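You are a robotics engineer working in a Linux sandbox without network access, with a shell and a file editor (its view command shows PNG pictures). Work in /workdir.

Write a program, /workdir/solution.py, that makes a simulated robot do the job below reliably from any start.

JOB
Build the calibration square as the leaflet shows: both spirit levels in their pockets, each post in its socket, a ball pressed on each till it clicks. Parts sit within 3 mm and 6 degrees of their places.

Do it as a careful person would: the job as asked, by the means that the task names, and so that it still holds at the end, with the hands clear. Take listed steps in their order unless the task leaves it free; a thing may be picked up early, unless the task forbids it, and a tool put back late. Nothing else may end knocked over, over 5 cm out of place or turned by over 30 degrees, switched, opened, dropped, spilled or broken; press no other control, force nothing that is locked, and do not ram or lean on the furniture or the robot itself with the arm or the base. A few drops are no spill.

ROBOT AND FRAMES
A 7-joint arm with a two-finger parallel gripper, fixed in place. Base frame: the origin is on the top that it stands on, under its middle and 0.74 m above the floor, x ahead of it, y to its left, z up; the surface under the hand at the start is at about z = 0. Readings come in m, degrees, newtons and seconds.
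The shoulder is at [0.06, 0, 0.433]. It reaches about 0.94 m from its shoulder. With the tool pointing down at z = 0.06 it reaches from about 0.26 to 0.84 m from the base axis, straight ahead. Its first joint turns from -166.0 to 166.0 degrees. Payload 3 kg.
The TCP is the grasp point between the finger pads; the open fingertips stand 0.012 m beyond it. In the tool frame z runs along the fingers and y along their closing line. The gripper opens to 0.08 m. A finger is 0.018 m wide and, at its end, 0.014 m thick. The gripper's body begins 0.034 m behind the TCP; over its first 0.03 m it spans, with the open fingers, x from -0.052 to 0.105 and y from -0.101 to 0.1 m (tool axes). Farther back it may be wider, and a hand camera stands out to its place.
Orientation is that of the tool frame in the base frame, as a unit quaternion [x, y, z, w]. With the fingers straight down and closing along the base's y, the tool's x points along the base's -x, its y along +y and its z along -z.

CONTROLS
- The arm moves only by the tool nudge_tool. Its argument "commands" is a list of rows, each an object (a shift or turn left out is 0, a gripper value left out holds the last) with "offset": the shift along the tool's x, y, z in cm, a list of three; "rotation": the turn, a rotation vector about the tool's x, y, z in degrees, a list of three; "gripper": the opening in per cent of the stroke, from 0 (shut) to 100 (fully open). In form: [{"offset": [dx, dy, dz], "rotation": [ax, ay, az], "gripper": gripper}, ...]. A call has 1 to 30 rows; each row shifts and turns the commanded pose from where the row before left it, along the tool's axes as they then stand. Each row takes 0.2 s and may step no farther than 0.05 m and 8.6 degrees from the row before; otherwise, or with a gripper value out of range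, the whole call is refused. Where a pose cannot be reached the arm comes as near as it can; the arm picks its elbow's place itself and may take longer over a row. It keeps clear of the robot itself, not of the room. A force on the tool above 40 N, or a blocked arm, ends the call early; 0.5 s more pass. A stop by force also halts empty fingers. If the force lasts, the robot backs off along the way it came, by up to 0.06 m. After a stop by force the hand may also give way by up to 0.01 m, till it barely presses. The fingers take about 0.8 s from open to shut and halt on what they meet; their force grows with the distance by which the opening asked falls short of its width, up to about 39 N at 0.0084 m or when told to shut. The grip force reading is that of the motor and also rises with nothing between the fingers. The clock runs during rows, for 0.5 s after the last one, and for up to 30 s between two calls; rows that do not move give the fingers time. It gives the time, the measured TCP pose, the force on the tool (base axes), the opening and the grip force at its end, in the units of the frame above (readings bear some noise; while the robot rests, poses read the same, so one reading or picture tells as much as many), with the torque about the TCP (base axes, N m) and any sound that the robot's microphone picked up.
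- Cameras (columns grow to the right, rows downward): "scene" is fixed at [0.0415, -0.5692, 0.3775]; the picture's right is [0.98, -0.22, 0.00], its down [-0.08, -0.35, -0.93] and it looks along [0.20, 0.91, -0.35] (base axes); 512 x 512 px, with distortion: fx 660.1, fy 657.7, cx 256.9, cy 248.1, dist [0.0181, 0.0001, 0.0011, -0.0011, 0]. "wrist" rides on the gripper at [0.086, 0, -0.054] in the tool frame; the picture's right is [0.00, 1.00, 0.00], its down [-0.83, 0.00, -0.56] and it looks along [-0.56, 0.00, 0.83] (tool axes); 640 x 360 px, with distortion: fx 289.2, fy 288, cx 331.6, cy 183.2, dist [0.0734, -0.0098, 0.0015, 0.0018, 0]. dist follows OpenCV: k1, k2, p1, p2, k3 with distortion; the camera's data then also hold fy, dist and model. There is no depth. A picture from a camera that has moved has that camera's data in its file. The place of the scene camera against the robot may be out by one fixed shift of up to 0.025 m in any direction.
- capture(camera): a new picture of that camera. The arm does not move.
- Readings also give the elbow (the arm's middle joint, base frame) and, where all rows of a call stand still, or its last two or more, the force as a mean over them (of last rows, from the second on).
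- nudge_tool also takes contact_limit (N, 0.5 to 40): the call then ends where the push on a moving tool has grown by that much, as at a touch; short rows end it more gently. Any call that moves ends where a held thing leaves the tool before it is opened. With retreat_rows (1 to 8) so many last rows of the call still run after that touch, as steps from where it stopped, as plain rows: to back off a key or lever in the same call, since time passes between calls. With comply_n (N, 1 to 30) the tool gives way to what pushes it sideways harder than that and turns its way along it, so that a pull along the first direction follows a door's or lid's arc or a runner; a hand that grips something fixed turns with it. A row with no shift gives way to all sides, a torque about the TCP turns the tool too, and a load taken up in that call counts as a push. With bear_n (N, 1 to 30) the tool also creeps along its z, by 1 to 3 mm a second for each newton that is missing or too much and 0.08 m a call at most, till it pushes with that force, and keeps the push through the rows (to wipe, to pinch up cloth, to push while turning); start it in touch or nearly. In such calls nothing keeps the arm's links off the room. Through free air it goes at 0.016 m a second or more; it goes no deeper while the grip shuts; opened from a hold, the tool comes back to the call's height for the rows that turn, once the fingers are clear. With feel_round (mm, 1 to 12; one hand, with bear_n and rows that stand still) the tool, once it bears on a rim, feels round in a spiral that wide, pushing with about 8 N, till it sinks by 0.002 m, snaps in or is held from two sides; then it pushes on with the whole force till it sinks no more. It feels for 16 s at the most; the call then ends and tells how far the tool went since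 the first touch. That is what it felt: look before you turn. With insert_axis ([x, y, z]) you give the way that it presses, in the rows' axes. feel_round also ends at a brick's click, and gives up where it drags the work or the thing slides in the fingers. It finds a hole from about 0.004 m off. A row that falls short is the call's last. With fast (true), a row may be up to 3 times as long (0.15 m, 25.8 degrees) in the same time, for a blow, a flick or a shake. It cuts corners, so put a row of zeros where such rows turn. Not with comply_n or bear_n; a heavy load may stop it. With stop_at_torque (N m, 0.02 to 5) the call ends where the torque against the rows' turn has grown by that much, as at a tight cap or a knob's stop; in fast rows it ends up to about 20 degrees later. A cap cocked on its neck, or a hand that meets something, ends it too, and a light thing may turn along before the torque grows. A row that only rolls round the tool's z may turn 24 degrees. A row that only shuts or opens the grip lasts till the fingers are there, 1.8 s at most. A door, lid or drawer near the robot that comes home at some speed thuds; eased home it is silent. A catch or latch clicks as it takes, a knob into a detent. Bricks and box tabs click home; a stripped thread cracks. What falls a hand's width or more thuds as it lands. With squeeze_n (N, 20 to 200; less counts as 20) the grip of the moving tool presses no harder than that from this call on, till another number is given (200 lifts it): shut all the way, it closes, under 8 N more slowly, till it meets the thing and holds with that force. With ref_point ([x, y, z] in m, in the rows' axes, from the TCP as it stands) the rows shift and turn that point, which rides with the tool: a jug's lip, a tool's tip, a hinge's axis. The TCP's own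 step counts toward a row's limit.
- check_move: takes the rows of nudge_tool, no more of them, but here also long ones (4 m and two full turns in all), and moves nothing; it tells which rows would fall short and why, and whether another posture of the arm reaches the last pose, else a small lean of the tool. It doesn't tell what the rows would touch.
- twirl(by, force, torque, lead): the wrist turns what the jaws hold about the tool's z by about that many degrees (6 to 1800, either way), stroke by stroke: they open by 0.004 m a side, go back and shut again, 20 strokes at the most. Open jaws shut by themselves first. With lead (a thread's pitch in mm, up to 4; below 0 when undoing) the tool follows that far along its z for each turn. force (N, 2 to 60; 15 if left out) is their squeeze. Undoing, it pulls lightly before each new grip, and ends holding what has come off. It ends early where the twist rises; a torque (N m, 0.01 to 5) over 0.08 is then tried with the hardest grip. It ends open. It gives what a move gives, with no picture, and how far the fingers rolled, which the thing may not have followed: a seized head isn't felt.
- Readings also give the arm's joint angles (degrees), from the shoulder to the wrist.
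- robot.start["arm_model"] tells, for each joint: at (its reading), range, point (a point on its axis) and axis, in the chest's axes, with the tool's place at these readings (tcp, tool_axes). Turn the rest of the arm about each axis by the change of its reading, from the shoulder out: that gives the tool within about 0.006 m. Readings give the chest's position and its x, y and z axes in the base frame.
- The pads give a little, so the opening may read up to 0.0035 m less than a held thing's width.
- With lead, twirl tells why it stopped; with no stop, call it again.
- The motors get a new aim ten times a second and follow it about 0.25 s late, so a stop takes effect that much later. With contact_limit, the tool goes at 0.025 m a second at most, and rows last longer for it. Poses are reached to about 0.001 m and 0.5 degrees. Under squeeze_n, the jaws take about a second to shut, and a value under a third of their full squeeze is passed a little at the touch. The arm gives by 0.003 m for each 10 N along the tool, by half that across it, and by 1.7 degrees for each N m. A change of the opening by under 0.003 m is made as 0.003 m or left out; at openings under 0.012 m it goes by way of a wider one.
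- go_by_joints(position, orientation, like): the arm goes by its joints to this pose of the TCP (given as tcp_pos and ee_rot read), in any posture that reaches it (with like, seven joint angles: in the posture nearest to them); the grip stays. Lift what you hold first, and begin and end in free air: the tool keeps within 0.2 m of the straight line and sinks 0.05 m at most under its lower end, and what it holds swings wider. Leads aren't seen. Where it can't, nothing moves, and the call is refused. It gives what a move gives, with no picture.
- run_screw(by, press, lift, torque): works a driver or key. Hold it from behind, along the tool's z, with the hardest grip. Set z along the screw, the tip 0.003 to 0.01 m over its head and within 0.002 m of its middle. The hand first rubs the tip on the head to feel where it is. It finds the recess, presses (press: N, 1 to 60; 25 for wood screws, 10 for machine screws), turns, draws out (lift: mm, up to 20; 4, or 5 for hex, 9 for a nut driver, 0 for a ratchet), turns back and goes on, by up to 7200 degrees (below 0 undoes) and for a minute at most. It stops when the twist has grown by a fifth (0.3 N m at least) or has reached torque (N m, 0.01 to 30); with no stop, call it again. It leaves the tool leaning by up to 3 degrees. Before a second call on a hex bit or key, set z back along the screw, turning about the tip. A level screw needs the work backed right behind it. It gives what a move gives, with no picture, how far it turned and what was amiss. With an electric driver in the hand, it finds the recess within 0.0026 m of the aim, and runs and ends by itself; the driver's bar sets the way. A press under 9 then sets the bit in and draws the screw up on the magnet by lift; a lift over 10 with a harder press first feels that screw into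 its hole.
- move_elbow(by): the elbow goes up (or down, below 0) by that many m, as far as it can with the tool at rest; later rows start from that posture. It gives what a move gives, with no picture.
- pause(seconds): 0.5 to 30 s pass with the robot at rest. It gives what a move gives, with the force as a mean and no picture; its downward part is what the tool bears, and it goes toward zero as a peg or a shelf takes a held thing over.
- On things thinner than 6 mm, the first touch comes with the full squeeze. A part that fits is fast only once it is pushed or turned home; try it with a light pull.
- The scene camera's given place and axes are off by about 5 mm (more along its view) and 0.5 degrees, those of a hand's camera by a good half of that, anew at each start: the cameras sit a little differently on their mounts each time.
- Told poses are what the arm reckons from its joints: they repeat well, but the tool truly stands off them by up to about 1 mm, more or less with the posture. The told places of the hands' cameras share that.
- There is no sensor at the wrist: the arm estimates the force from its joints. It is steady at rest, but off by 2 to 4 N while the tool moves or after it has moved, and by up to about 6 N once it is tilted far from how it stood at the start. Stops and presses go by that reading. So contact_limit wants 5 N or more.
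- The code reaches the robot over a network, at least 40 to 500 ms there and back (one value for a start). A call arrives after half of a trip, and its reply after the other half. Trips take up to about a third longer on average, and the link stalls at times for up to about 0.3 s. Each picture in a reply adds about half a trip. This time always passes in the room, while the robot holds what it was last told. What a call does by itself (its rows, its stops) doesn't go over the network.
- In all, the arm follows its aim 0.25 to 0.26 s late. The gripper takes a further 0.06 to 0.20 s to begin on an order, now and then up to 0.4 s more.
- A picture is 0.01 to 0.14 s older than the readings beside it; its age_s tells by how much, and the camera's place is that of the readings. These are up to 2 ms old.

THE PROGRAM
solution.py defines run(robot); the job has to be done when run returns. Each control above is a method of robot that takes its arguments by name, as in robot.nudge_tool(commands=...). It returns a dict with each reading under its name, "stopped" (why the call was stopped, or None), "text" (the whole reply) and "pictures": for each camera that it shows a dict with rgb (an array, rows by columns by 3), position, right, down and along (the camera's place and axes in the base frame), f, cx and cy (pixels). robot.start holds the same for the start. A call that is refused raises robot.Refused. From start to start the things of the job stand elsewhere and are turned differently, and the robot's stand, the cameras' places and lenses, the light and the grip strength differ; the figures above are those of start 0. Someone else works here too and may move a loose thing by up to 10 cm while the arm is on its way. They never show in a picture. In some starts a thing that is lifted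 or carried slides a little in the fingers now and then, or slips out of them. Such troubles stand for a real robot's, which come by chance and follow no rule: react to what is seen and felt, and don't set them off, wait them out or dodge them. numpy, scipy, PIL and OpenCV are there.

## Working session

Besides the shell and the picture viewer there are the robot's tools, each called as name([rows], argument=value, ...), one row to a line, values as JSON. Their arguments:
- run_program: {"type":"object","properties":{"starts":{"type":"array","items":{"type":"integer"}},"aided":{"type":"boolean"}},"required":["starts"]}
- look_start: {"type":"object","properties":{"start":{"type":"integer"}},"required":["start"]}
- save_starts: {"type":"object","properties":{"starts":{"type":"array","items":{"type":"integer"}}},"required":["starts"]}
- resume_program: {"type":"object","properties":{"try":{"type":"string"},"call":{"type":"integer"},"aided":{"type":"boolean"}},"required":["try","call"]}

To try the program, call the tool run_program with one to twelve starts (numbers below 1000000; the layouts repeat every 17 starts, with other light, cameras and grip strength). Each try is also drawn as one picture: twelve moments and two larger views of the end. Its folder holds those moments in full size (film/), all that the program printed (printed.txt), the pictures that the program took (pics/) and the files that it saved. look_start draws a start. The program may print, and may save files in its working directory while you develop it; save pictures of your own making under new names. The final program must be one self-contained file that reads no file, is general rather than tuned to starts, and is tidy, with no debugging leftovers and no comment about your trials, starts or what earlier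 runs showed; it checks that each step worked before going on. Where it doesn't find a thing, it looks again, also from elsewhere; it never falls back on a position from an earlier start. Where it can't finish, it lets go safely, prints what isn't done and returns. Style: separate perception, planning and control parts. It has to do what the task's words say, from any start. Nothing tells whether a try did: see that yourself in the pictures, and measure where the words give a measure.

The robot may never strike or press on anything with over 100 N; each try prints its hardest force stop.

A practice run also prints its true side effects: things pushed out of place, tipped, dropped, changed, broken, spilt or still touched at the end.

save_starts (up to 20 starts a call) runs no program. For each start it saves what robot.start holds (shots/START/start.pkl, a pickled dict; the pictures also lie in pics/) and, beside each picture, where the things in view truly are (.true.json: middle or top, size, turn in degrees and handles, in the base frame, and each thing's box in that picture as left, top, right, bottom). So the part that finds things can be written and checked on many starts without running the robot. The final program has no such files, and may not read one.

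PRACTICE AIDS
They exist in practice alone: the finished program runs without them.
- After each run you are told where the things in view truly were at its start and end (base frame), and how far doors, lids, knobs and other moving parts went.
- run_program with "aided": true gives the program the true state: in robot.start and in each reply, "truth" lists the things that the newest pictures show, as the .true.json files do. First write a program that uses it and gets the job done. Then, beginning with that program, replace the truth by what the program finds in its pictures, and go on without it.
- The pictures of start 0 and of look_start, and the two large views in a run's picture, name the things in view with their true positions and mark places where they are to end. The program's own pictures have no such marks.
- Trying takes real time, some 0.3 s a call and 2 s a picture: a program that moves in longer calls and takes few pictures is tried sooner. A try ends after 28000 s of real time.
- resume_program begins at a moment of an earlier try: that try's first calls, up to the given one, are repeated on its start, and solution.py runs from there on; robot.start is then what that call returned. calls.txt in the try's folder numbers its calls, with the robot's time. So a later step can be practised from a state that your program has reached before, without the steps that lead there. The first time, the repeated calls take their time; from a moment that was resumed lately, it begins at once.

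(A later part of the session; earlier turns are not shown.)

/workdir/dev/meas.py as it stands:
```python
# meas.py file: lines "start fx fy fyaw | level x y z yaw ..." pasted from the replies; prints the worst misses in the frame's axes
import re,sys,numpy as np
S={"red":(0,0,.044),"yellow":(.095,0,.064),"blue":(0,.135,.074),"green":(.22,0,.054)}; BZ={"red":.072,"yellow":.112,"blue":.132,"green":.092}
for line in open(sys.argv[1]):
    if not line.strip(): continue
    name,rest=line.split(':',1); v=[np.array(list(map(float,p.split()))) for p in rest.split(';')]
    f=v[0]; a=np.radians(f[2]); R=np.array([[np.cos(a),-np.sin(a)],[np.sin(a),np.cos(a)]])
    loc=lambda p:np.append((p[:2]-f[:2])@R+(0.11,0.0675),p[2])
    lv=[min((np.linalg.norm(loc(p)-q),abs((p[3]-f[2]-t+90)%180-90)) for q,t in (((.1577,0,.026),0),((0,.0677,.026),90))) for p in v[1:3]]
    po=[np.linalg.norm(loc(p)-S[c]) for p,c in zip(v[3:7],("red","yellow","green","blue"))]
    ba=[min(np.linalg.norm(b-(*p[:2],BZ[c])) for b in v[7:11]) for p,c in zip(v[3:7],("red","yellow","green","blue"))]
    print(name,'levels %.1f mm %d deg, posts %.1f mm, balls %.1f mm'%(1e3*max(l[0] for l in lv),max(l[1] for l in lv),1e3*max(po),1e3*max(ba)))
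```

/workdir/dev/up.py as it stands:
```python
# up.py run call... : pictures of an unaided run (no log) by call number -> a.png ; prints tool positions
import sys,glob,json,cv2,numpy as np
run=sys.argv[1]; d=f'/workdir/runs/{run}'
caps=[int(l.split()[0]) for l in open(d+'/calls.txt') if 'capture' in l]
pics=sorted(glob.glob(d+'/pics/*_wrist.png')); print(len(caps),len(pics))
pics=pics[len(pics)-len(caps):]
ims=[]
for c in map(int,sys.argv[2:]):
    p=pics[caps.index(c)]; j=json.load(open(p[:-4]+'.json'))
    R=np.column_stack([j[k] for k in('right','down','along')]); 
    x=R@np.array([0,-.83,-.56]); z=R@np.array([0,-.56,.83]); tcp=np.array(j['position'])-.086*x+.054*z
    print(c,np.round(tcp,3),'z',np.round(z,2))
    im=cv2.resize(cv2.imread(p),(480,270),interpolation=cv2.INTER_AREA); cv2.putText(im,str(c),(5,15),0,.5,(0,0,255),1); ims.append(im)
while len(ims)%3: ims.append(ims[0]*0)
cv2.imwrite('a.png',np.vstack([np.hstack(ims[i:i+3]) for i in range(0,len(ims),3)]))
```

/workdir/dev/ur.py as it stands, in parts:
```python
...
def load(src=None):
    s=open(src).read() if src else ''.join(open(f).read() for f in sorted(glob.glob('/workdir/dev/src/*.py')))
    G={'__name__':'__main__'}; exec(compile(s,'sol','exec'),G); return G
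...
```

```bash
cd /workdir/dev; diff ../runs/037_start236/solution.py ../solution.py && echo same; cat > e037.txt <<'E'
237: .439 .049 -111; .359 .028 .026 69; .479 .151 .026 159; .415 .175 .044; .381 .087 .064; .336 -.03 .054; .542 .127 .074; .381 .087 .112; .542 .127 .132; .336 -.03 .092; .415 .175 .072
238: .214 .32 -150; .31 .375 .026 120; .138 .354 .026 -151; .275 .434 .044; .193 .386 .064; .085 .324 .054; .343 .317 .074; .085 .324 .092; .193 .386 .112; .343 .317 .132; .275 .434 .072
239: .413 .106 -104; .44 .212 .026 -14; .336 .076 .026 -105; .374 .229 .044; .351 .137 .064; .321 .015 .054; .505 .197 .074; .505 .197 .132; .374 .229 .072; .351 .137 .112; .321 .015 .092
240: .357 .214 -83; .344 .323 .026 -172; .295 .158 .026 96; .277 .315 .044; .288 .221 .064; .303 .097 .054; .411 .332 .074; .277 .315 .072; .303 .097 .092; .288 .221 .112; .411 .332 .132
241: .102 -.267 -163; .207 -.235 .026 -72; .036 -.217 .026 18; .187 -.17 .044; .096 -.198 .064; -.023 -.235 .054; .227 -.299 .074; .187 -.17 .072; .096 -.198 .112; -.023 -.235 .092; .227 -.299 .132
242: .49 .286 -105; .413 .258 .026 -105; .52 .392 .026 -15; .454 .41 .044; .429 .318 .064; .396 .198 .054; .585 .374 .074; .454 .41 .072; .396 .198 .092; .585 .374 .132; .429 .318 .112
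243: .532 -.18 98; .592 -.124 .026 99; .546 -.29 .026 -172; .613 -.28 .044; .601 -.186 .064; .584 -.062 .054; .48 -.298 .074; .584 -.062 .092; .601 -.186 .112; .48 -.298 .132; .613 -.28 .072
244: .501 .084 -133; .419 .095 .026 -133; .576 .164 .026 -43; .527 .21 .044; .462 .141 .064; .377 .049 .054; .626 .118 .074; .527 .21 .072; .626 .118 .132; .377 .049 .092; .462 .141 .112
245: .533 .269 -38; .529 .187 .026 -38; .446 .337 .026 -128; .404 .284 .044; .48 .225 .064; .579 .149 .054; .487 .39 .074; .48 .225 .112; .579 .149 .092; .404 .284 .072; .487 .39 .132
246: .473 -.202 101; .53 -.142 .026 -79; .493 -.31 .026 11; .561 -.297 .044; .542 -.204 .064; .518 -.081 .054; .428 -.322 .074; .542 -.204 .112; .518 -.081 .092; .561 -.297 .072; .428 -.322 .132
247: .479 .268 115; .525 .168 .026 -155; .519 .34 .026 -65; .587 .197 .044; .546 .284 .064; .493 .397 .054; .464 .14 .074; .546 .284 .112; .464 .14 .132; .493 .397 .092; .587 .197 .072
E
python meas.py e037.txt; awk '$1>=200 && $1<=480' ../runs/037_start236/calls.txt | awk '{printf "%s:%.0f%s ", $1, $2, ($4=="check_move"?"k":substr($4,1,1))} END {print ""}'
```

```text
same
237 levels 0.7 mm 0 deg, posts 1.0 mm, balls 0.0 mm
238 levels 1.1 mm 1 deg, posts 0.7 mm, balls 0.0 mm
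239 levels 0.7 mm 1 deg, posts 0.6 mm, balls 0.0 mm
240 levels 0.9 mm 1 deg, posts 0.7 mm, balls 0.0 mm
241 levels 0.9 mm 1 deg, posts 0.6 mm, balls 0.0 mm
242 levels 1.4 mm 0 deg, posts 1.5 mm, balls 0.0 mm
243 levels 1.5 mm 1 deg, posts 1.2 mm, balls 0.0 mm
244 levels 0.4 mm 0 deg, posts 0.7 mm, balls 0.0 mm
245 levels 0.6 mm 0 deg, posts 1.3 mm, balls 0.0 mm
246 levels 0.8 mm 0 deg, posts 0.9 mm, balls 0.0 mm
247 levels 1.0 mm 0 deg, posts 1.2 mm, balls 0.0 mm
200:345n 201:349n 202:349c 203:351n 204:353g 205:353c 206:354k 207:358n 208:358c 209:361n 210:362c 211:363n 212:366n 213:366c 214:368g 215:369g 216:370g 217:372g 218:373g 219:374g 220:375g 221:377g 222:377c 223:378k 224:380n 225:380c 226:382n 227:382c 228:386n 229:387n 230:404n 231:406n 232:407g 233:408c 234:411g 235:411c 236:413g 237:413c 238:415g 239:415c 240:420g 241:422g 242:423g 243:424g 244:425g 245:427g 246:428g 247:429g 248:430g 249:432g 250:432c 251:433k 252:435n 253:435c 254:437n 255:437c 256:440n 257:441n 258:451n 259:453n 260:457n 261:457c 262:461n 263:463g 264:463c 265:464k 266:468n 267:469c 268:471n 269:472c 270:474n 271:476n 272:476c 273:478g 274:480g 275:481g 276:482g 277:484g 278:485g 279:486g 280:488g 281:489g 282:490g 283:490c 284:491k 285:493n 286:493c 287:495n 288:495c 289:499n 290:500n 291:501n 292:503n 293:508n 294:508c 295:511n 296:513g 297:515g 298:515c 299:516k 300:520n 301:520c 302:523n 303:523c 304:525n 305:527n 306:528c 307:530g 308:531g 309:533g 310:534g 311:536g 312:537g 313:538g 314:540g 315:541g 316:542c 317:542k 318:544n 319:544c 320:546n 321:547c 322:551n 323:552n 324:553n 325:554n 326:555n 327:556n 328:557n 329:558n 330:559n 331:560n 332:561n 333:562n 334:563n 335:566n 336:568g 337:568c 338:571g 339:571c 340:574g 341:574c 342:576g 343:576c 344:580g 345:581g 346:583g 347:584g 348:585g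 349:586g 350:588g 351:589g 352:589c 353:590k 354:591n 355:592c 356:594n 357:596g 358:598g 359:598c 360:598k 361:600n 362:601c 363:602n 364:603c 365:606n 366:608n 367:609n 368:610n 369:611n 370:612n 371:613n 372:614n 373:615n 374:616n 375:617n 376:618n 377:619n 378:620n 379:622n 380:623n 381:624n 382:625n 383:626n 384:627n 385:628n 386:629n 387:630n 388:631n 389:632n 390:634n 391:635n 392:636n 393:637n 394:638n 395:639n 396:640n 397:641n 398:642n 399:645n 400:647n 401:647c 402:649g 403:650c 404:652g 405:652c 406:654g 407:654c 408:660g 409:660c 410:663g 411:663c 412:665g 413:668g 414:668c 415:674g 416:677g 417:678c 418:680g 419:680c 420:683g 421:685g 422:686c 423:694g 424:696g 425:698g 426:700g 427:700c 428:703g 429:705g 430:707g 431:708c 432:711g 433:713g 434:713c 435:722g 436:725g 437:725c 438:728g 439:730g 440:730c 441:733g 442:735g 443:738g 444:741g 445:741c 446:749g 447:751g 448:753g 449:753c 450:756g 451:759g 452:759c 453:762g 454:765g 455:766c 456:774n 457:780g 458:780c 459:781k 460:785n 461:785c 462:788n 463:788c 464:790n 465:792n 466:792c 467:795g 468:796g 469:798g 470:800g 471:802g 472:802c 473:803k 474:805n 475:805c 476:807n 477:808c 478:812n 479:814n 480:818n 
```

View /workdir/runs/037_start236/film.png

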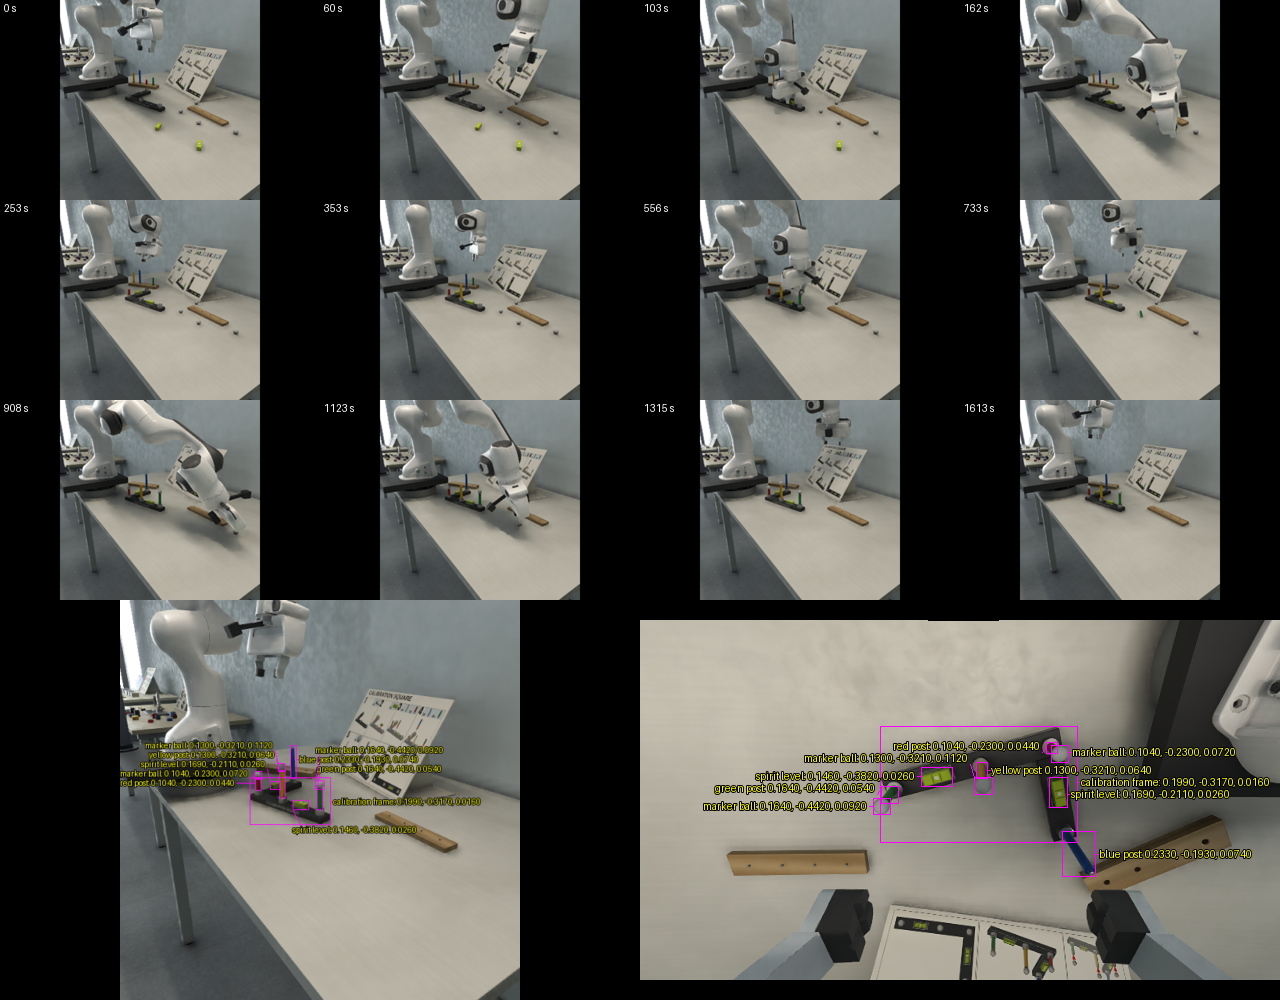

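```bash
cd /workdir/dev; OMP_NUM_THREADS=1 python up.py 037_start236 210 213 222 227 233 250 255 261 321 337 355 359 364 401 403
```

```text
242 243
210 [ 0.329 -0.115  0.057] z [-0.13  0.04 -0.99]
213 [ 0.335 -0.116  0.115] z [-0.13  0.04 -0.99]
222 [ 0.166 -0.448  0.128] z [-0.04  0.13 -0.99]
227 [ 0.164 -0.442  0.09 ] z [-0.03  0.14 -0.99]
233 [ 0.166 -0.447  0.2  ] z [-0.04  0.13 -0.99]
250 [ 0.161 -0.455  0.133] z [ 0.05  0.24 -0.97]
255 [ 0.163 -0.445  0.096] z [ 0.06  0.23 -0.97]
261 [ 0.157 -0.472  0.203] z [ 0.06  0.24 -0.97]
321 [ 0.164 -0.44   0.111] z [-0. -0. -1.]
337 [ 0.163 -0.439  0.2  ] z [-0.01 -0.   -1.  ]
355 [ 0.166 -0.441  0.127] z [-0. -0. -1.]
359 [ 0.166 -0.441  0.156] z [-0.    0.02 -1.  ]
364 [ 0.165 -0.44   0.117] z [ 0.    0.02 -1.  ]
401 [ 0.165 -0.44   0.154] z [-0.    0.01 -1.  ]
403 [ 0.204 -0.531  0.22 ] z [-0.11 -0.18 -0.98]
```

View /workdir/dev/a.png

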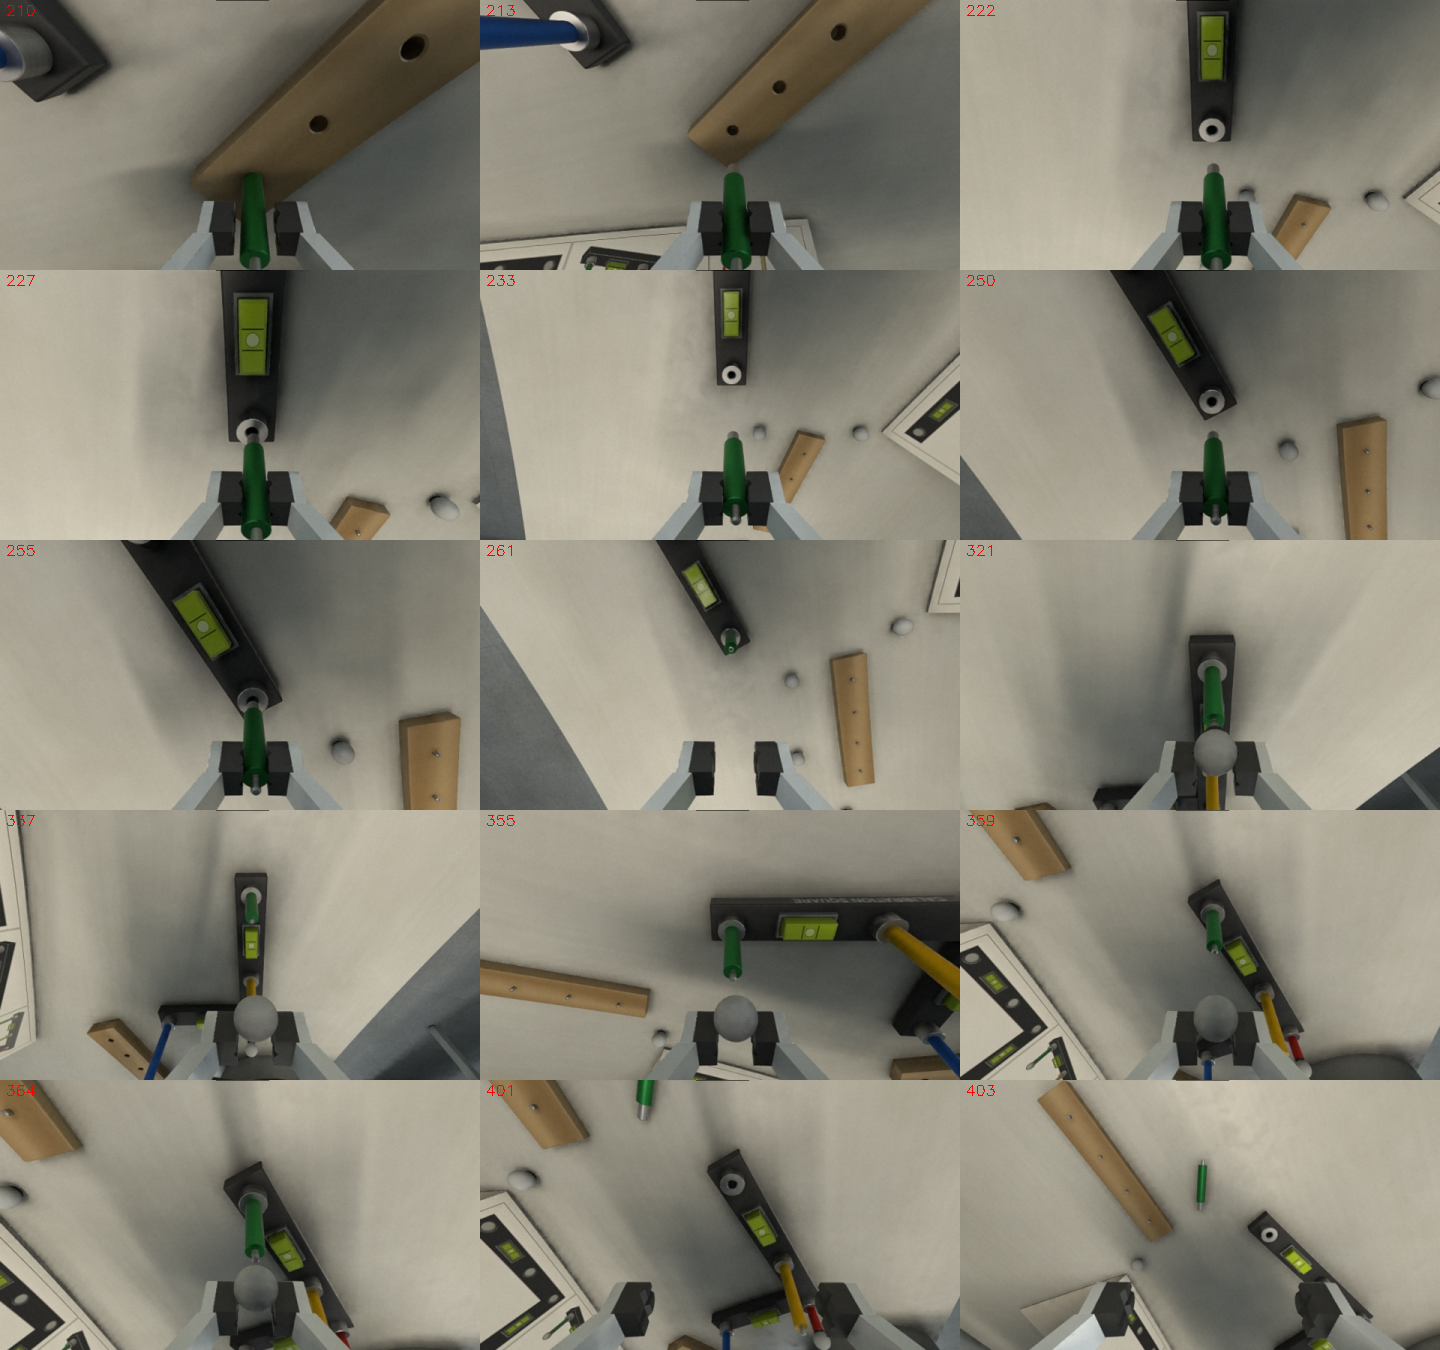

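```bash
cd /workdir/dev; OMP_NUM_THREADS=1 python up.py 037_start236 287 288 298 301 303 306 316 319 321 2>&1 | tail -3 >/dev/null; OMP_NUM_THREADS=1 python up.py 037_start236 269 272 288 298 301 303 306 316 319 321 337 364
```

```text
242 243
269 [ 0.228 -0.525  0.016] z [ 0.    0.34 -0.94]
272 [ 0.226 -0.538  0.061] z [-0.    0.35 -0.94]
288 [ 0.105 -0.234  0.093] z [-0.08  0.32 -0.95]
298 [ 0.218 -0.65   0.132] z [ 0. -0. -1.]
301 [ 0.217 -0.647  0.05 ] z [ 0. -0. -1.]
303 [ 0.216 -0.647  0.016] z [ 0.01  0.   -1.  ]
306 [ 0.215 -0.647  0.063] z [ 0.  0. -1.]
316 [ 0.165 -0.442  0.148] z [-0. -0. -1.]
319 [ 0.163 -0.44   0.127] z [-0. -0. -1.]
321 [ 0.164 -0.44   0.111] z [-0. -0. -1.]
337 [ 0.163 -0.439  0.2  ] z [-0.01 -0.   -1.  ]
364 [ 0.165 -0.44   0.117] z [ 0.    0.02 -1.  ]
```

View /workdir/dev/a.png

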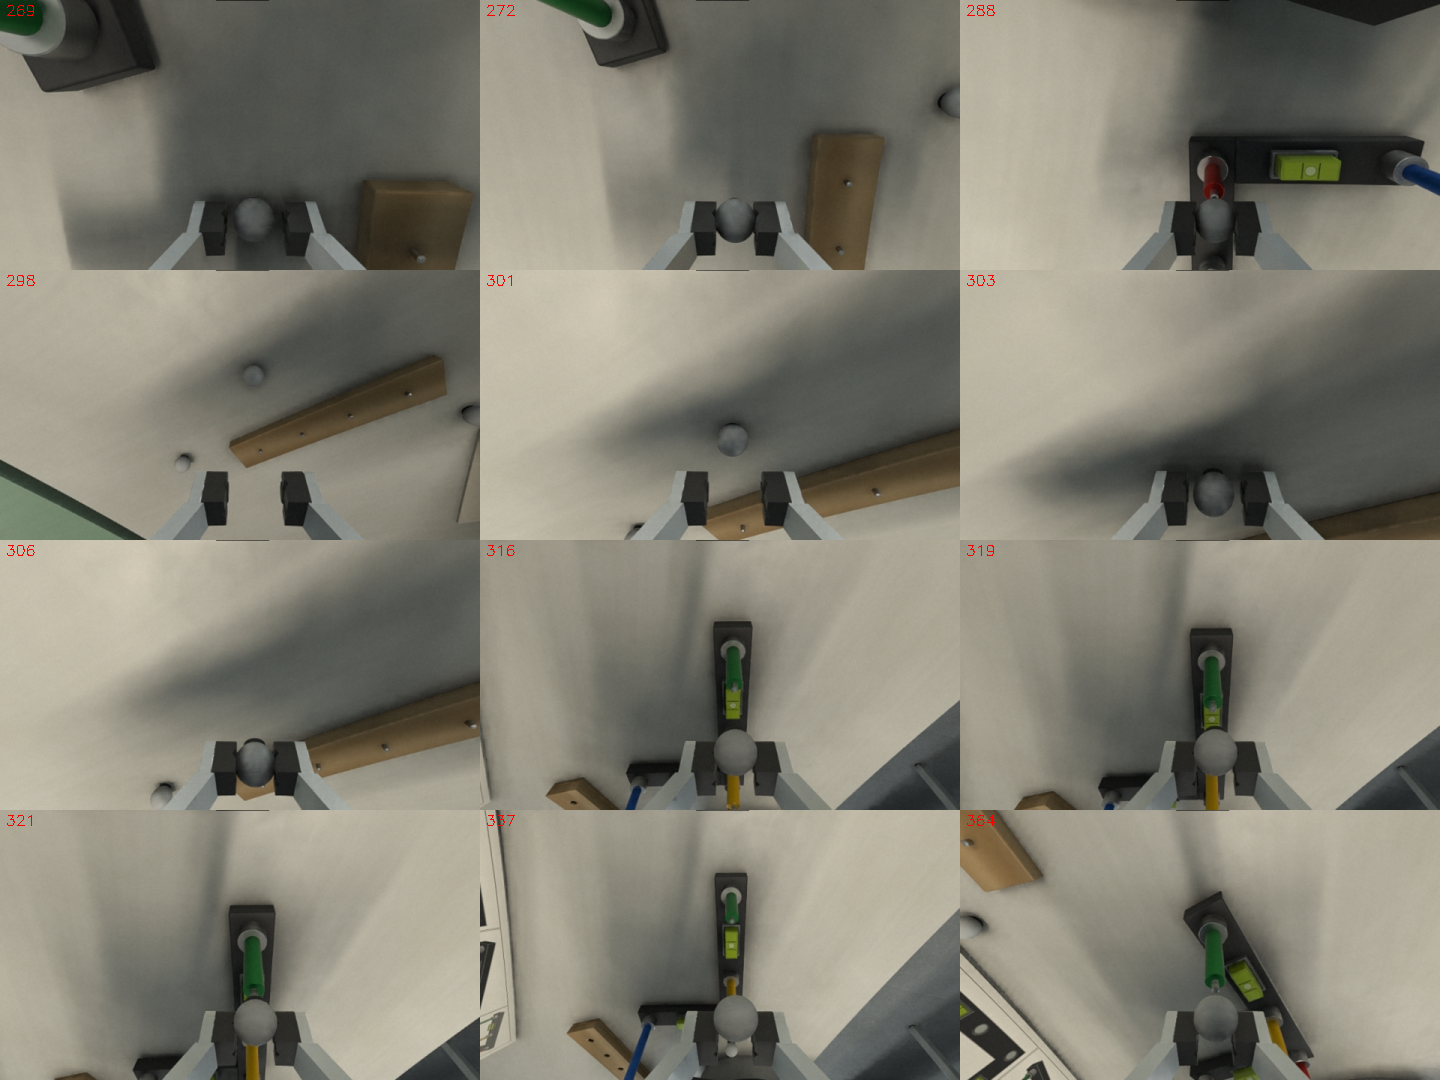

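```bash
cd /workdir/dev; cat > u3.py <<'E'
# true in-hand shifts between pictures while carrying (no contact in between), in tool axes
import pickle,sys,glob,numpy as np
from scipy.spatial.transform import Rotation
np.set_printoptions(precision=1,suppress=True,linewidth=170)
out=[];n=0
for f in sorted(glob.glob('/workdir/runs/0[23]*/log.pkl')):
    run=f.split('/')[-2]
    if run<'023': continue
    L=pickle.load(open(f,'rb'))
    if not L[0][2].get('truth'): continue
    prev=None; w=.08
    for i,(nm,k,r) in enumerate(L):
        if 'tcp_pos' in r: tcp=np.array(r['tcp_pos']); R=Rotation.from_quat(r['ee_rot']).as_matrix(); w=r['grip_width']
        if nm=='nudge_tool':
            c=k['commands']
            if 'gripper' in c[0]: prev=None; shut=c[0]['gripper']==0
            elif k.get('contact_limit')==6. or 'bear_n' in k: prev=None
        if nm=='capture' and 0.008<w<.025 and shut:
            T=[t for t in r.get('truth') or [] if 'board' not in t['name'] and 'frame' not in t['name'] and np.linalg.norm(t['centre']-tcp)<(.04 if 'post' in t['name'] else .02)]
            if not T: prev=None; continue
            t=min(T,key=lambda t:np.linalg.norm(t['centre']-tcp)); o=1e3*(t['centre']-tcp)@R
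            if prev is not None and prev[0]==t['name']:
                n+=1
                if np.linalg.norm(o-prev[1])>2.2:
                    out.append((run,prev[2],i,t['name'],prev[1],o))
                    print(run[:3]+'_'+run[9:],prev[2],i,t['name'][:11].ljust(11),'from',prev[1],'by',o-prev[1],'down',-R[2].round(1),'tilt',prev[3],t['tilt'],flush=True)
            prev=(t['name'],o,i,t['tilt'])
print(n); pickle.dump(out,open('slides.pkl','wb'))
E
OMP_NUM_THREADS=1 timeout 570 python u3.py > o1.txt; wc -l o1.txt; grep ball o1.txt | cut -c1-130; tail -1 o1.txt
```

```text
25 o1.txt
023_5 848 855 marker ball from [-1.6  0.   6. ] by [0.8 0.8 3. ] down [-0.  0.  1.] tilt 0 1
025_59 266 276 marker ball from [1.  1.3 5. ] by [-0.4 -1.7  2.7] down [-0.1  0.   1. ] tilt 0 0
025_59 276 279 marker ball from [ 0.6 -0.4  7.7] by [-0.3  0.1  3.2] down [-0.2  0.   1. ] tilt 0 1
025_63 333 349 marker ball from [2.2 1.6 6.5] by [ 1.2 -2.2 -0.3] down [-0.1 -0.   1. ] tilt 0 1
027_76 232 242 marker ball from [ 1.3 -0.8  5.3] by [-0.2  0.7  2.6] down [-0.1  0.   1. ] tilt 0 0
028_89 327 343 marker ball from [-0.1 -0.2  6.7] by [ 0.4 -0.1  2.2] down [ 0.3 -0.   1. ] tilt 0 1
028_93 428 438 marker ball from [-0.3  0.1  5.2] by [0.9 0.5 4.9] down [-0. -0.  1.] tilt 0 0
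032_107 347 358 marker ball from [-0.3 -0.   4.2] by [-8.6 -0.5  5. ] down [-0.1  0.   1. ] tilt 0 12
033_108 220 223 marker ball from [-0.5  0.2  5.8] by [ 0.4 -0.1  2.2] down [-0.2 -0.   1. ] tilt 1 1
034_133 263 272 marker ball from [ 2.1 -1.2  3.7] by [-0.3  2.7  0.4] down [-0. -0.  1.] tilt 0 1
3236
```

```bash
cd /workdir; ls; wc -l solution.py; cmp solution.py runs/037_start236/solution.py && echo same; cat dev/src/34_tracking.py 2>/dev/null || ls dev
```

```text
dev
pics
runs
shots
solution.py
start0
2361 solution.py
same
# ----- Keeping the world up to date -----

def refit(world, thing, views, guess):
    """A thing's fit to the views near the pose `guess`, or None if they show too little of that place."""
    blockers, middle = occluders(world, thing), apply(guess, thing.body.poses[0, :3, 3])
    showing = views if thing is world.frame else best_views(views, middle, blockers, 4 if thing in world.parts else 12)
    if sum(sharpness(view.eye, middle) for view in showing) < 0.5:
        return None
    if thing in world.parts:
        fit = fit_part(world, thing, showing, guess)
    else:
        fit = fit_outlines(showing, thing.outlines, flat_pose(*guess[:2, 3], 0, yaw_of(guess)), [0.004, 0.004, 0.0003, 0, 0, 0.03], blockers, (5, 3, 2))
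    return fit if fit.seen * len(showing) > 0.35 else None


def check_thing(world, thing, views):
    """Refines a thing's pose from the views that show it; forgets the pose if they show that it is not there."""
    fit = refit(world, thing, views, thing.pose)
    if fit is None:
        return
    if fit.support < {"ball": BALL_LIKE, "level": 0.6, "post": 0.5}.get(thing.kind, 0.4):
        thing.forget()
    elif thing in world.parts:
        thing.pose = turned_as_seen(world, thing, best_views(views, thing.middle, occluders(world, thing), 4), fit.pose)
    else:
        thing.pose = fit.pose


def is_in(part, T, place):
    """Whether a part in the pose T is in this place. A post can stand that near only in its socket."""
    seat = place.pose
    askew = max(lean_of(T), np.arcsin(abs(T[:3, 0] @ seat[:3, 1])) if part.kind == "level" else 0)
    return not part.suspect and gap_between(T, seat) < (0.003 if part.kind == "level" else 0.006) and askew < np.radians(6)


def sits_at(world, part, place, view):
    """Whether one view shows the part in the place; None if it cannot tell."""
    fit = refit(world, part, [view], place.holder.pose @ place.offset)
    least_support = 0.85 if part.kind == "level" else 0.35
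    if fit is None or (part.kind == "post" and 0 < fit.support < least_support):
        return None
    return bool(fit.support > least_support and is_in(part, fit.pose, place))


def check_place(world, place, views):
    """Frees a place that the views show without its part, and notes a missing part that they show in it."""
    part = place.occupant or next((part for part in place.parts if part in world.missing and part.last_seen is not None), None)
    if part is None or not place.ready or any(other.pose is not None and other is not part and gap_between(other.pose, place.pose) < 0.01 for other in place.parts):
        return
    showing = best_views(views, place.pose[:3, 3], occluders(world, part), 4)
    verdicts = [sits_at(world, part, place, view) for view in showing]
    if part.place is place and verdicts.count(False) >= 2 and verdicts.count(True) <= (part.kind == "level"):
        part.forget()
    elif part.place is None and part.kind != "post" and verdicts.count(True) > max(1, verdicts.count(False)):
        part.pose = turned_as_seen(world, part, showing, place.pose)
        part.place = place if part.kind != "ball" and lean_of(part.pose) < 0.1 else None


def update_world(world, views, calibrate=False):
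    """Checks the known things against fresh views and looks in them for the others."""
    if world.frame.pose is not None and not calibrate:
        check_thing(world, world.frame, views)
    if world.frame.pose is None or calibrate:
        find_frame(world, views, calibrate)
    if world.frame.pose is None:
        return
    if world.leaflet.pose is None:
        find_leaflet(world, views)
    world.settle()
    for thing in [world.post_board, world.ball_board] + world.parts:
        if thing.pose is not None and thing.place is None:
            check_thing(world, thing, views)
    for place in world.places:
        check_place(world, place, views)
    if world.post_board.pose is None or world.ball_board.pose is None:
        find_boards(world, views)
    for part in sorted(world.levels + list(world.posts.values()), key=lambda part: -POST_LENGTH.get(part.colour, 0)):
        if part in world.missing:
            find_coloured(world, part, views)
        if part.pose is not None and part.place is None:
            part.place = next((place for place in world.places if part in place.parts and not place.occupant and is_in(part, part.pose, place)), None)
    world.settle()
    lost_balls = [ball for ball in world.balls if ball in world.missing]
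    if lost_balls:
        find_balls(world, lost_balls, views)


def is_gone(world, thing, view):
    """Whether this view plainly does not show a thing where it was. At a flat angle, the frame's bars show better than its sockets."""
    fit = refit(world, thing, [view], thing.pose)
    if fit is None or fit.support >= (0.35 if thing.kind == "ball" else 0.25):
        return False
    return thing is not world.frame or fit_outlines([view], BAR_OUTLINES, thing.pose, [0.003, 0.003, 0, 0, 0, 0.02], occluders(world, thing)).support < 0.4


def in_any_shade(outlines):
    """These outlines, to be fitted to edges of any kind: less choosy, but true where a part's flank mirrors the room."""
    return [outline._replace(shade="any") for outline in outlines]


def track(world, thing, views):
    """A finer fit of the thing that the hand is nearing, to the views from its way. It keeps its spin about its own axis."""
    start, blockers = thing.pose, occluders(world, thing)
    if thing.kind == "ball":
        rough = fit_part(world, thing, views[:2], start)
        fine = fit_outlines(views[1:], thing.outlines[:1], rough.pose, [0.001] * 3 + [0] * 3, blockers, (4, 2.5, 2)) if views[1:] else rough
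        return rough._replace(pose=fine.pose)
    flat = thing not in world.parts or (thing.kind == "level" and np.abs(start[2, 1:3]).max() > 0.999)
    turns = [0, 0, 0.05] if flat else [0.015, 0.015, 0] if lean_of(start) < np.radians(8) else [0.03, 0.03, 0.05]
    outlines = thing.outlines[:1] if thing in world.parts else thing.outlines + (BAR_OUTLINES if thing is world.frame else [])

    def fit_from(T):
        return fit_outlines(views, outlines, T, [0.003, 0.003, 0.001] + turns, blockers, (7, 4, 2.5, 2))

    fit = fit_from(start)
    if thing.place is None or fit.support > 0.65:
        return fit
    return best_fit([fit] + [fit_from(shifted(start, 0.003 * side)) for side in (EX, -EX, EY, -EY)])


def lies_as_thought(world, part, views):
    """Whether these near views agree on which side a part turns up. If not, the part's pose is put right."""
    seen = turned_as_seen(world, part, views, part.pose)
    agree = seen[:3, 2] @ part.pose[:3, 2] > np.cos(np.radians(25))
    part.pose = part.pose if agree else seen
    return agree


def colour_cover(view, part, poses):
    """For each pose, how many pixels of the part's colour its outline covers, less a share of all that it covers."""
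    mask, covers = view.mask(part.colour), []
    for T in poses:
        ring = cv2.convexHull(view.project(apply(T, part.outlines[0].points)).astype(np.float32))
        shape = cv2.fillConvexPoly(np.zeros(mask.shape, np.uint8), np.round(8 * ring).astype(np.int32), 1, shift=3)
        covers.append((cv2.mean(mask, shape)[0] - 0.15) * cv2.countNonZero(shape))
    return np.array(covers)


def slipped_poses(view, hold, down):
    """The likeliest poses that a held part may have come to: swung round the grip, shifted along its length, or slid down."""
    part, start, grip, closing = hold.part, view.tool @ hold.offset, view.tool[:3, 3], view.tool[:3, 1]
    if part.kind == "ball":
        return [shifted(start, drop * down) for drop in np.arange(-0.006, 0.007, 0.003)]
    length, middle = start[:3, 0 if part.kind == "level" else 2], apply(start, part.body.poses[0, :3, 3])
    pivot = middle + (grip - middle) @ length * length
    axis = np.copysign(1, np.cross(middle - pivot, down) @ closing) * closing

    def swung(degrees):
        return [pose(pivot, angle * axis) @ shifted(start, -pivot) for angle in np.radians(degrees)]

    def likeliest(poses, count):
        poses = [T for T in poses if part.body.at(T).distance(grip[None])[0] < FINGERTIP]
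        return [poses[k] for k in np.argsort(-colour_cover(view, part, poses))[:count]]

    sticks_out = abs(length @ down) < 0.9 and abs(length @ closing) < 0.5
    shifts = [shifted(start, shift * length) for shift in np.arange(-0.012, 0.013, 0.002) if sticks_out]
    slides = [shifted(T, drop * down) for T in swung(range(0, 49, 3) if sticks_out else [0]) for drop in np.arange(0, 0.022, 0.002)]
    return swung([-3, 3]) + likeliest(shifts, 4) + likeliest(slides, 6)


def fit_hold(view, hold):
    """How a part now sits between the fingers, and the support for that. It is taken to have stayed put unless it plainly has not."""
    part, start, closing = hold.part, view.tool @ hold.offset, view.tool[:3, 1]
    outlines = part.outlines if part.kind == "ball" else in_any_shade(part.outlines)
    down = unit((UP @ closing) * closing - UP)
    axes = np.column_stack([np.cross(closing, down), closing, down])

    def fit_from(T, slide, swing):
        return fit_outlines([view], outlines, T, [0.0004, 0.001, slide, 0.02, swing, 0.02], reaches=(5, 3, 2), axes=axes)

    stayed, moved = fit_from(start, 0.0004, 0.015), [fit_from(T, 0.002, 0.03) for T in slipped_poses(view, hold, down)]
    fits = [stayed] + [fit for fit in moved if fit.support > WELL_SEEN]
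    strain = [6 * gap_between(start, fit.pose) + 0.2 * np.linalg.norm(turn_between(start, fit.pose)) for fit in fits]
    merit = np.array([fit.support + 0.07 * (fit is stayed) for fit in fits]) - strain
    if part.kind != "ball":
        cover = colour_cover(view, part, [fit.pose for fit in fits])
        merit += cover / max(cover.max(), 200)
    fit = fits[merit.argmax()]
    return fit._replace(pose=inverse(view.tool) @ fit.pose)
```

```bash
cd /workdir/dev; ls; ls src; cat src/52_hand.py
```

```text
a.png
b.png
b1.py
b2.py
b3.py
b4.py
b5.py
ba0.py
bc.py
build.py
c1.py
cal.py
calls.py
cam.py
ce.py
ce2.py
ce3.py
ce4.py
chk.py
crops.py
cs.py
d1.py
d2.py
d3.py
d4.py
d5.py
d6.py
d7.py
d8.py
ds.py
e029.txt
e035.txt
e036.txt
e037.txt
e1.py
e2.py
e3.py
e4.py
e5.py
e_.py
ed.py
fh.py
fk0.py
fp
fp0.py
fp1.py
fp2.py
fp3.py
fp4.py
fplist.txt
fpres0.pkl
fpres1.pkl
fr.py
h0.py
h1.py
h2.py
hand0.py
he.py
he10.py
he2.py
he3.py
he4.py
he5.py
he6.py
he7.py
he8.py
he9.py
hs.py
hv.py
kin0.py
lf.py
lib.py
logwrap.py
lp.py
lp2.py
lp3.py
lr.py
lv.pkl
lv.py
meas.py
meas2.py
mont.py
ms0.png
ms1.png
ms2.png
mw0.png
mw1.png
mw2.png
new_track.py
ns.py
ns2.py
ns3.py
o1.txt
o2.txt
old_new_collar.txt
old_slip.py
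p1.py
pe.py
pics.py
plotlay.py
ps.pkl
ps.py
pt.py
pt2.py
pt3.py
q1.py
q10.py
q11.py
q12.py
q13.py
q14.py
q15.py
q2.py
q3.py
q4.py
q5.py
q6.py
q7.py
q8.py
q9.py
r1.py
r2.py
replay.py
s1.py
s2.py
sl.py
sl2.py
sl3.py
slides.pkl
solution_036.py
sp.py
src
st.py
t1.py
t2.py
t3.py
t4.py
t5.py
t6.py
t7.py
t8.py
t9.py
t_.txt
te.py
tile.py
tr.sh
trap.py
truth.py
truthlog.py
ts.py
tw.py
u1.py
u2.py
u3.py
unused.py
up.py
ur.py
ws.py
x_oracle.py
x_probe.py
x_probe2.py
x_survey.py
xlib.py
10_geometry.py
20_views.py
30_finding.py
32_parts.py
34_tracking.py
40_planning.py
42_looking.py
44_grasping.py
50_control.py
52_hand.py
60_job.py
class Hand:
    """Takes parts and puts them in, steering by the wrist camera. Each step raises a Setback if it did not work."""

    TOUCH, BUMP, HARDEST_PRESS = 6.0, 10.0, 31.0
    HOPS = 0.0015 * np.array([(1, 0), (-1, 0), (0, 1), (0, -1), (1, 1), (1, -1), (-1, 1), (-1, -1), (2, 0), (-2, 0)])
    OVERREACH = {"level": 0.0, "post": 0.006, "ball": 0.002}
    ROUTE_MARGINS = (0.024, 0.015, 0.008)
    SAFE_HEIGHT = 0.2

    def __init__(self, arm, world):
        self.arm, self.world = arm, world
        self.way = None
        self.disputed = {}

    @property
    def boxes(self):
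        return hand_boxes(self.world, self.arm.opening)

    def travel(self, joints, tool, low=False):
        for margin in self.ROUTE_MARGINS:
            route = plan_route(self.arm.joints, joints, self.boxes, obstacles(self.world), margin, low)
            if route is not None:
                return self.arm.follow(route, tool)
        raise Setback("there is no free route")

    def rise(self):
        """Goes up to where the hand is over all parts, wherever they may be."""
        if self.arm.tool[2, 3] < self.SAFE_HEIGHT - 0.01:
            joints = raised_posture(self.arm.joints, self.SAFE_HEIGHT)
            self.travel(joints, link_frames(joints)[-1])

    def look(self):
        """A view past the held part, whose seat in the fingers is measured anew."""
        self.check_hold()
        view, hold = self.arm.look(), self.world.hold
        if hold is not None:
            fit = fit_hold(view, hold)
            hold.offset = fit.pose if fit.support > 0.3 else hold.offset
        return view.past(hold)

    def check_hold(self):
        hold = self.world.hold
        if hold is not None and self.arm.opening < hold.width / 2:
            hold.part.last_seen, self.world.hold = self.arm.tool[:3, 3], None
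            raise Setback(f"the {hold.part.name} slipped out of the fingers")

    def _expect(self, things, view):
        """Sees that these things are still where they were."""
        gone = [thing for thing in things if is_gone(self.world, thing, view)]
        for thing in gone:
            if thing.place is None:
                thing.forget()
        if gone:
            raise Setback(f"the {gone[0].name} is no longer where it was")

    def _arrive(self, way):
        """Goes to the hover of a way, and sees there that the loose things round it have not been moved."""
        self.travel(way.joints, way.stop(1), low=self.world.hold is not None)
        self.way, view = way, self.look()
        loose = [thing for thing in self.world.things if thing.pose is not None and thing.place is None and thing is not self.world.leaflet]
        self._expect([thing for thing in loose if np.linalg.norm(thing.middle - way.tool[:3, 3]) < 0.2], view)
        if not self.arm.can_slide(way.stop(0), way.tool):
            raise Unreachable("the arm cannot go down here")
        return view

    def _lower(self, *goals):
        if not self.arm.slide(*goals, touch=self.BUMP):
            self.check_hold()
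            raise Unreachable("the arm cannot go down here") if self.arm.hampered else Setback("the hand met something on its way down")

    def _follow(self, thing, views):
        """Tracks a thing; gives the motion that carries its old pose into the new one."""
        before, fit = thing.pose, track(self.world, thing, views)
        if fit.support < 0.25:
            if thing.place is None:
                thing.forget()
            raise Setback(f"the {thing.name} is not where it seemed to be")
        thing.pose = fit.pose
        if thing is self.world.frame:
            self.world.settle()
        return fit.pose @ inverse(before)

    def _steer(self, tool):
        """Moves the end of the present way, as long as its plan still holds."""
        if gap_between(tool, self.way.tool) > 0.007 or np.linalg.norm(turn_between(tool, self.way.tool)) > np.radians(8):
            raise Mismatch("things lie otherwise than planned")
        self.way = replace(self.way, tool=tool)

    def take(self, way):
        arm, part = self.arm, way.hold.part
        earlier_views, self.disputed = self.disputed.get(part, []), {}
        arm.grip(way.opening)
        views = [self._arrive(way)]
        self._steer(self._follow(part, views) @ self.way.tool)
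        self._lower(self.way.stop(0.25))
        views.append(self.look())
        self._expect([part], views[-1])
        self._steer(self._follow(part, views) @ self.way.tool)
        if not lies_as_thought(self.world, part, earlier_views + views):
            self.disputed = {part: earlier_views + views}
            raise Mismatch(f"the {part.name} is turned otherwise than it seemed")
        self._lower(self.way.stop(0), self.way.tool)
        views.append(self.look())
        self._steer(self._follow(part, views) @ self.way.tool)
        miss = (inverse(arm.aim) @ self.way.tool)[:3, 3]
        if abs(miss[1]) > 0.0006:
            self._lower(arm.aim @ pose(miss[1] * EY))
        offset = inverse(arm.aim) @ self.way.tool @ way.hold.offset
        arm.grip(0)
        if not -0.004 < arm.opening - way.hold.width < 0.003:
            part.forget()
            raise Setback(f"the fingers did not shut on the {part.name}")
        part.pose, part.suspect, self.world.hold = None, False, replace(way.hold, offset=offset)
        self.way = lowered(self.world, self.way, self.boxes)
        self.back_off()
        self.look()

    def put(self, way):
        place, hold, part = way.place, self.world.hold, way.hold.part
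        seat = inverse(place.pose) @ way.tool @ way.hold.offset
        views = [self._arrive(lowered(self.world, way, self.boxes))]
        for share in (0.45, 0, None):
            if place.holder is not None:
                self._expect([place.holder], views[-1])
                self._follow(place.holder, views)
            self._steer(place.pose @ seat @ inverse(hold.offset))
            if share is not None:
                self._lower(self.way.stop(share))
                views.append(self.look())
        hold.chances -= 1
        self._insert(part, place)
        self.arm.grip(way.opening)
        part.pose, self.world.hold = place.pose @ seat, None
        if part in place.parts:
            part.place = place
            self.world.settle()
        self.way = replace(self.way, rise=way.rise, joints=way.joints)
        self.back_off()
        if part.place is place and sits_at(self.world, part, place, self.look()) is False:
            part.suspect = part.kind == "level"
            raise Setback(f"the {part.name} does not seem to sit right")

    def shove(self, way):
        """Pushes a lying part along with the shut fingers; it has to be looked for afterwards."""
        arm, part = self.arm, way.hold.part
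        arm.grip(0)
        self._arrive(way)
        self._lower(way.stop(0), way.tool)
        arm.slide(shifted(way.tool, way.stroke), step=0.005, touch=self.BUMP)
        part.pose = shifted(part.pose, (arm.aim - way.tool)[:3, 3])
        part.forget()
        self.way = replace(way, tool=arm.aim, rise=HOVER * UP)
        self.back_off()

    def _insert(self, part, place):
        """Lowers the held part till it stands, feeling for the hole if it stands too high; a ball is then pressed onto its pin."""
        arm, seat, clicks = self.arm, self.way.tool, self.arm.clicks
        bottom = shifted(seat, -self.OVERREACH[part.kind] * UP if place.depth else 0)

        def sunk():
            self.check_hold()
            return arm.tool[2, 3] - seat[2, 3] < (min(0.8 * place.depth, 0.006) if place.depth else 0.008)

        arm.slide(bottom, step=0.0015, touch=self.TOUCH)
        if part.kind == "ball" and place.depth:
            first_touch, ahead = arm.aim, flat_pose(0, 0, 0, yaw_of(seat))[:3, :2]
            for hop in self.HOPS:
                if sunk():
                    break
                over = shifted(first_touch, ahead @ hop + 0.003 * UP)
                arm.slide(shifted(arm.aim, 0.003 * UP), over, step=0.002)
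                arm.slide(shifted(over, (bottom - over)[2, 3] * UP), step=0.002, touch=self.TOUCH)
        elif place.depth and not sunk():
            arm.feel_round()
        if not sunk():
            raise Setback(f"the {part.name} did not go in")
        if part.kind == "ball" and place.depth:
            self._press(clicks)

    def _press(self, clicks_before):
        """Presses straight down, a little harder each time, till it clicks; a ball that binds is eased and pressed again."""
        arm, start = self.arm, self.arm.tool
        push = -0.002 * start[:3, :3] @ (arm.GIVE * (UP @ start[:3, :3]))

        def step_while(shift, go_on):
            for _ in range(12):
                if arm.clicks == clicks_before and go_on(arm.force[2]):
                    drift = (arm.tool - start)[:3, 3] * (1, 1, 0)
                    arm.slide(shifted(arm.aim, shift - drift / 2))

        for _ in range(3):
            step_while(push, lambda force: force < self.HARDEST_PRESS)
            if arm.force[2] < self.TOUCH:
                break
            step_while(-2 * push, lambda force: force > self.TOUCH)
        if arm.clicks == clicks_before:
            raise Setback("the ball did not click")

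    def put_straight_down(self):
        """Lowers the held part till it touches whatever is under it, and leaves it there."""
        arm = self.arm
        arm.slide(shifted(arm.aim, (1.5 * FINGERTIP - arm.aim[2, 3]) * UP), touch=self.TOUCH)
        arm.grip(arm.opening + 2 * JAW_ROOM)
        self.world.hold = None
        arm.slide(shifted(arm.aim, HOVER * UP))

    def back_off(self):
        """Goes back along the present way to its hover, with the fingers open unless they hold a part."""
        way, self.way, arm = self.way, None, self.arm
        if way is not None:
            if self.world.hold is None and arm.opening < way.opening - 0.003:
                arm.grip(way.opening)
            clear = shifted(arm.aim, max(0.0, way.stop(0)[2, 3] - arm.aim[2, 3]) * UP)
            elbow_has_room = arm_clearance(solve_joints(way.stop(1)[None], arm.joints)[0], self.world.solids())[0] > 0.004
            arm.slide(clear, way.stop(1) if elbow_has_room else clear, step=0.008)
            if not elbow_has_room:
                self.travel(way.joints, way.stop(1))
        self.check_hold()
```

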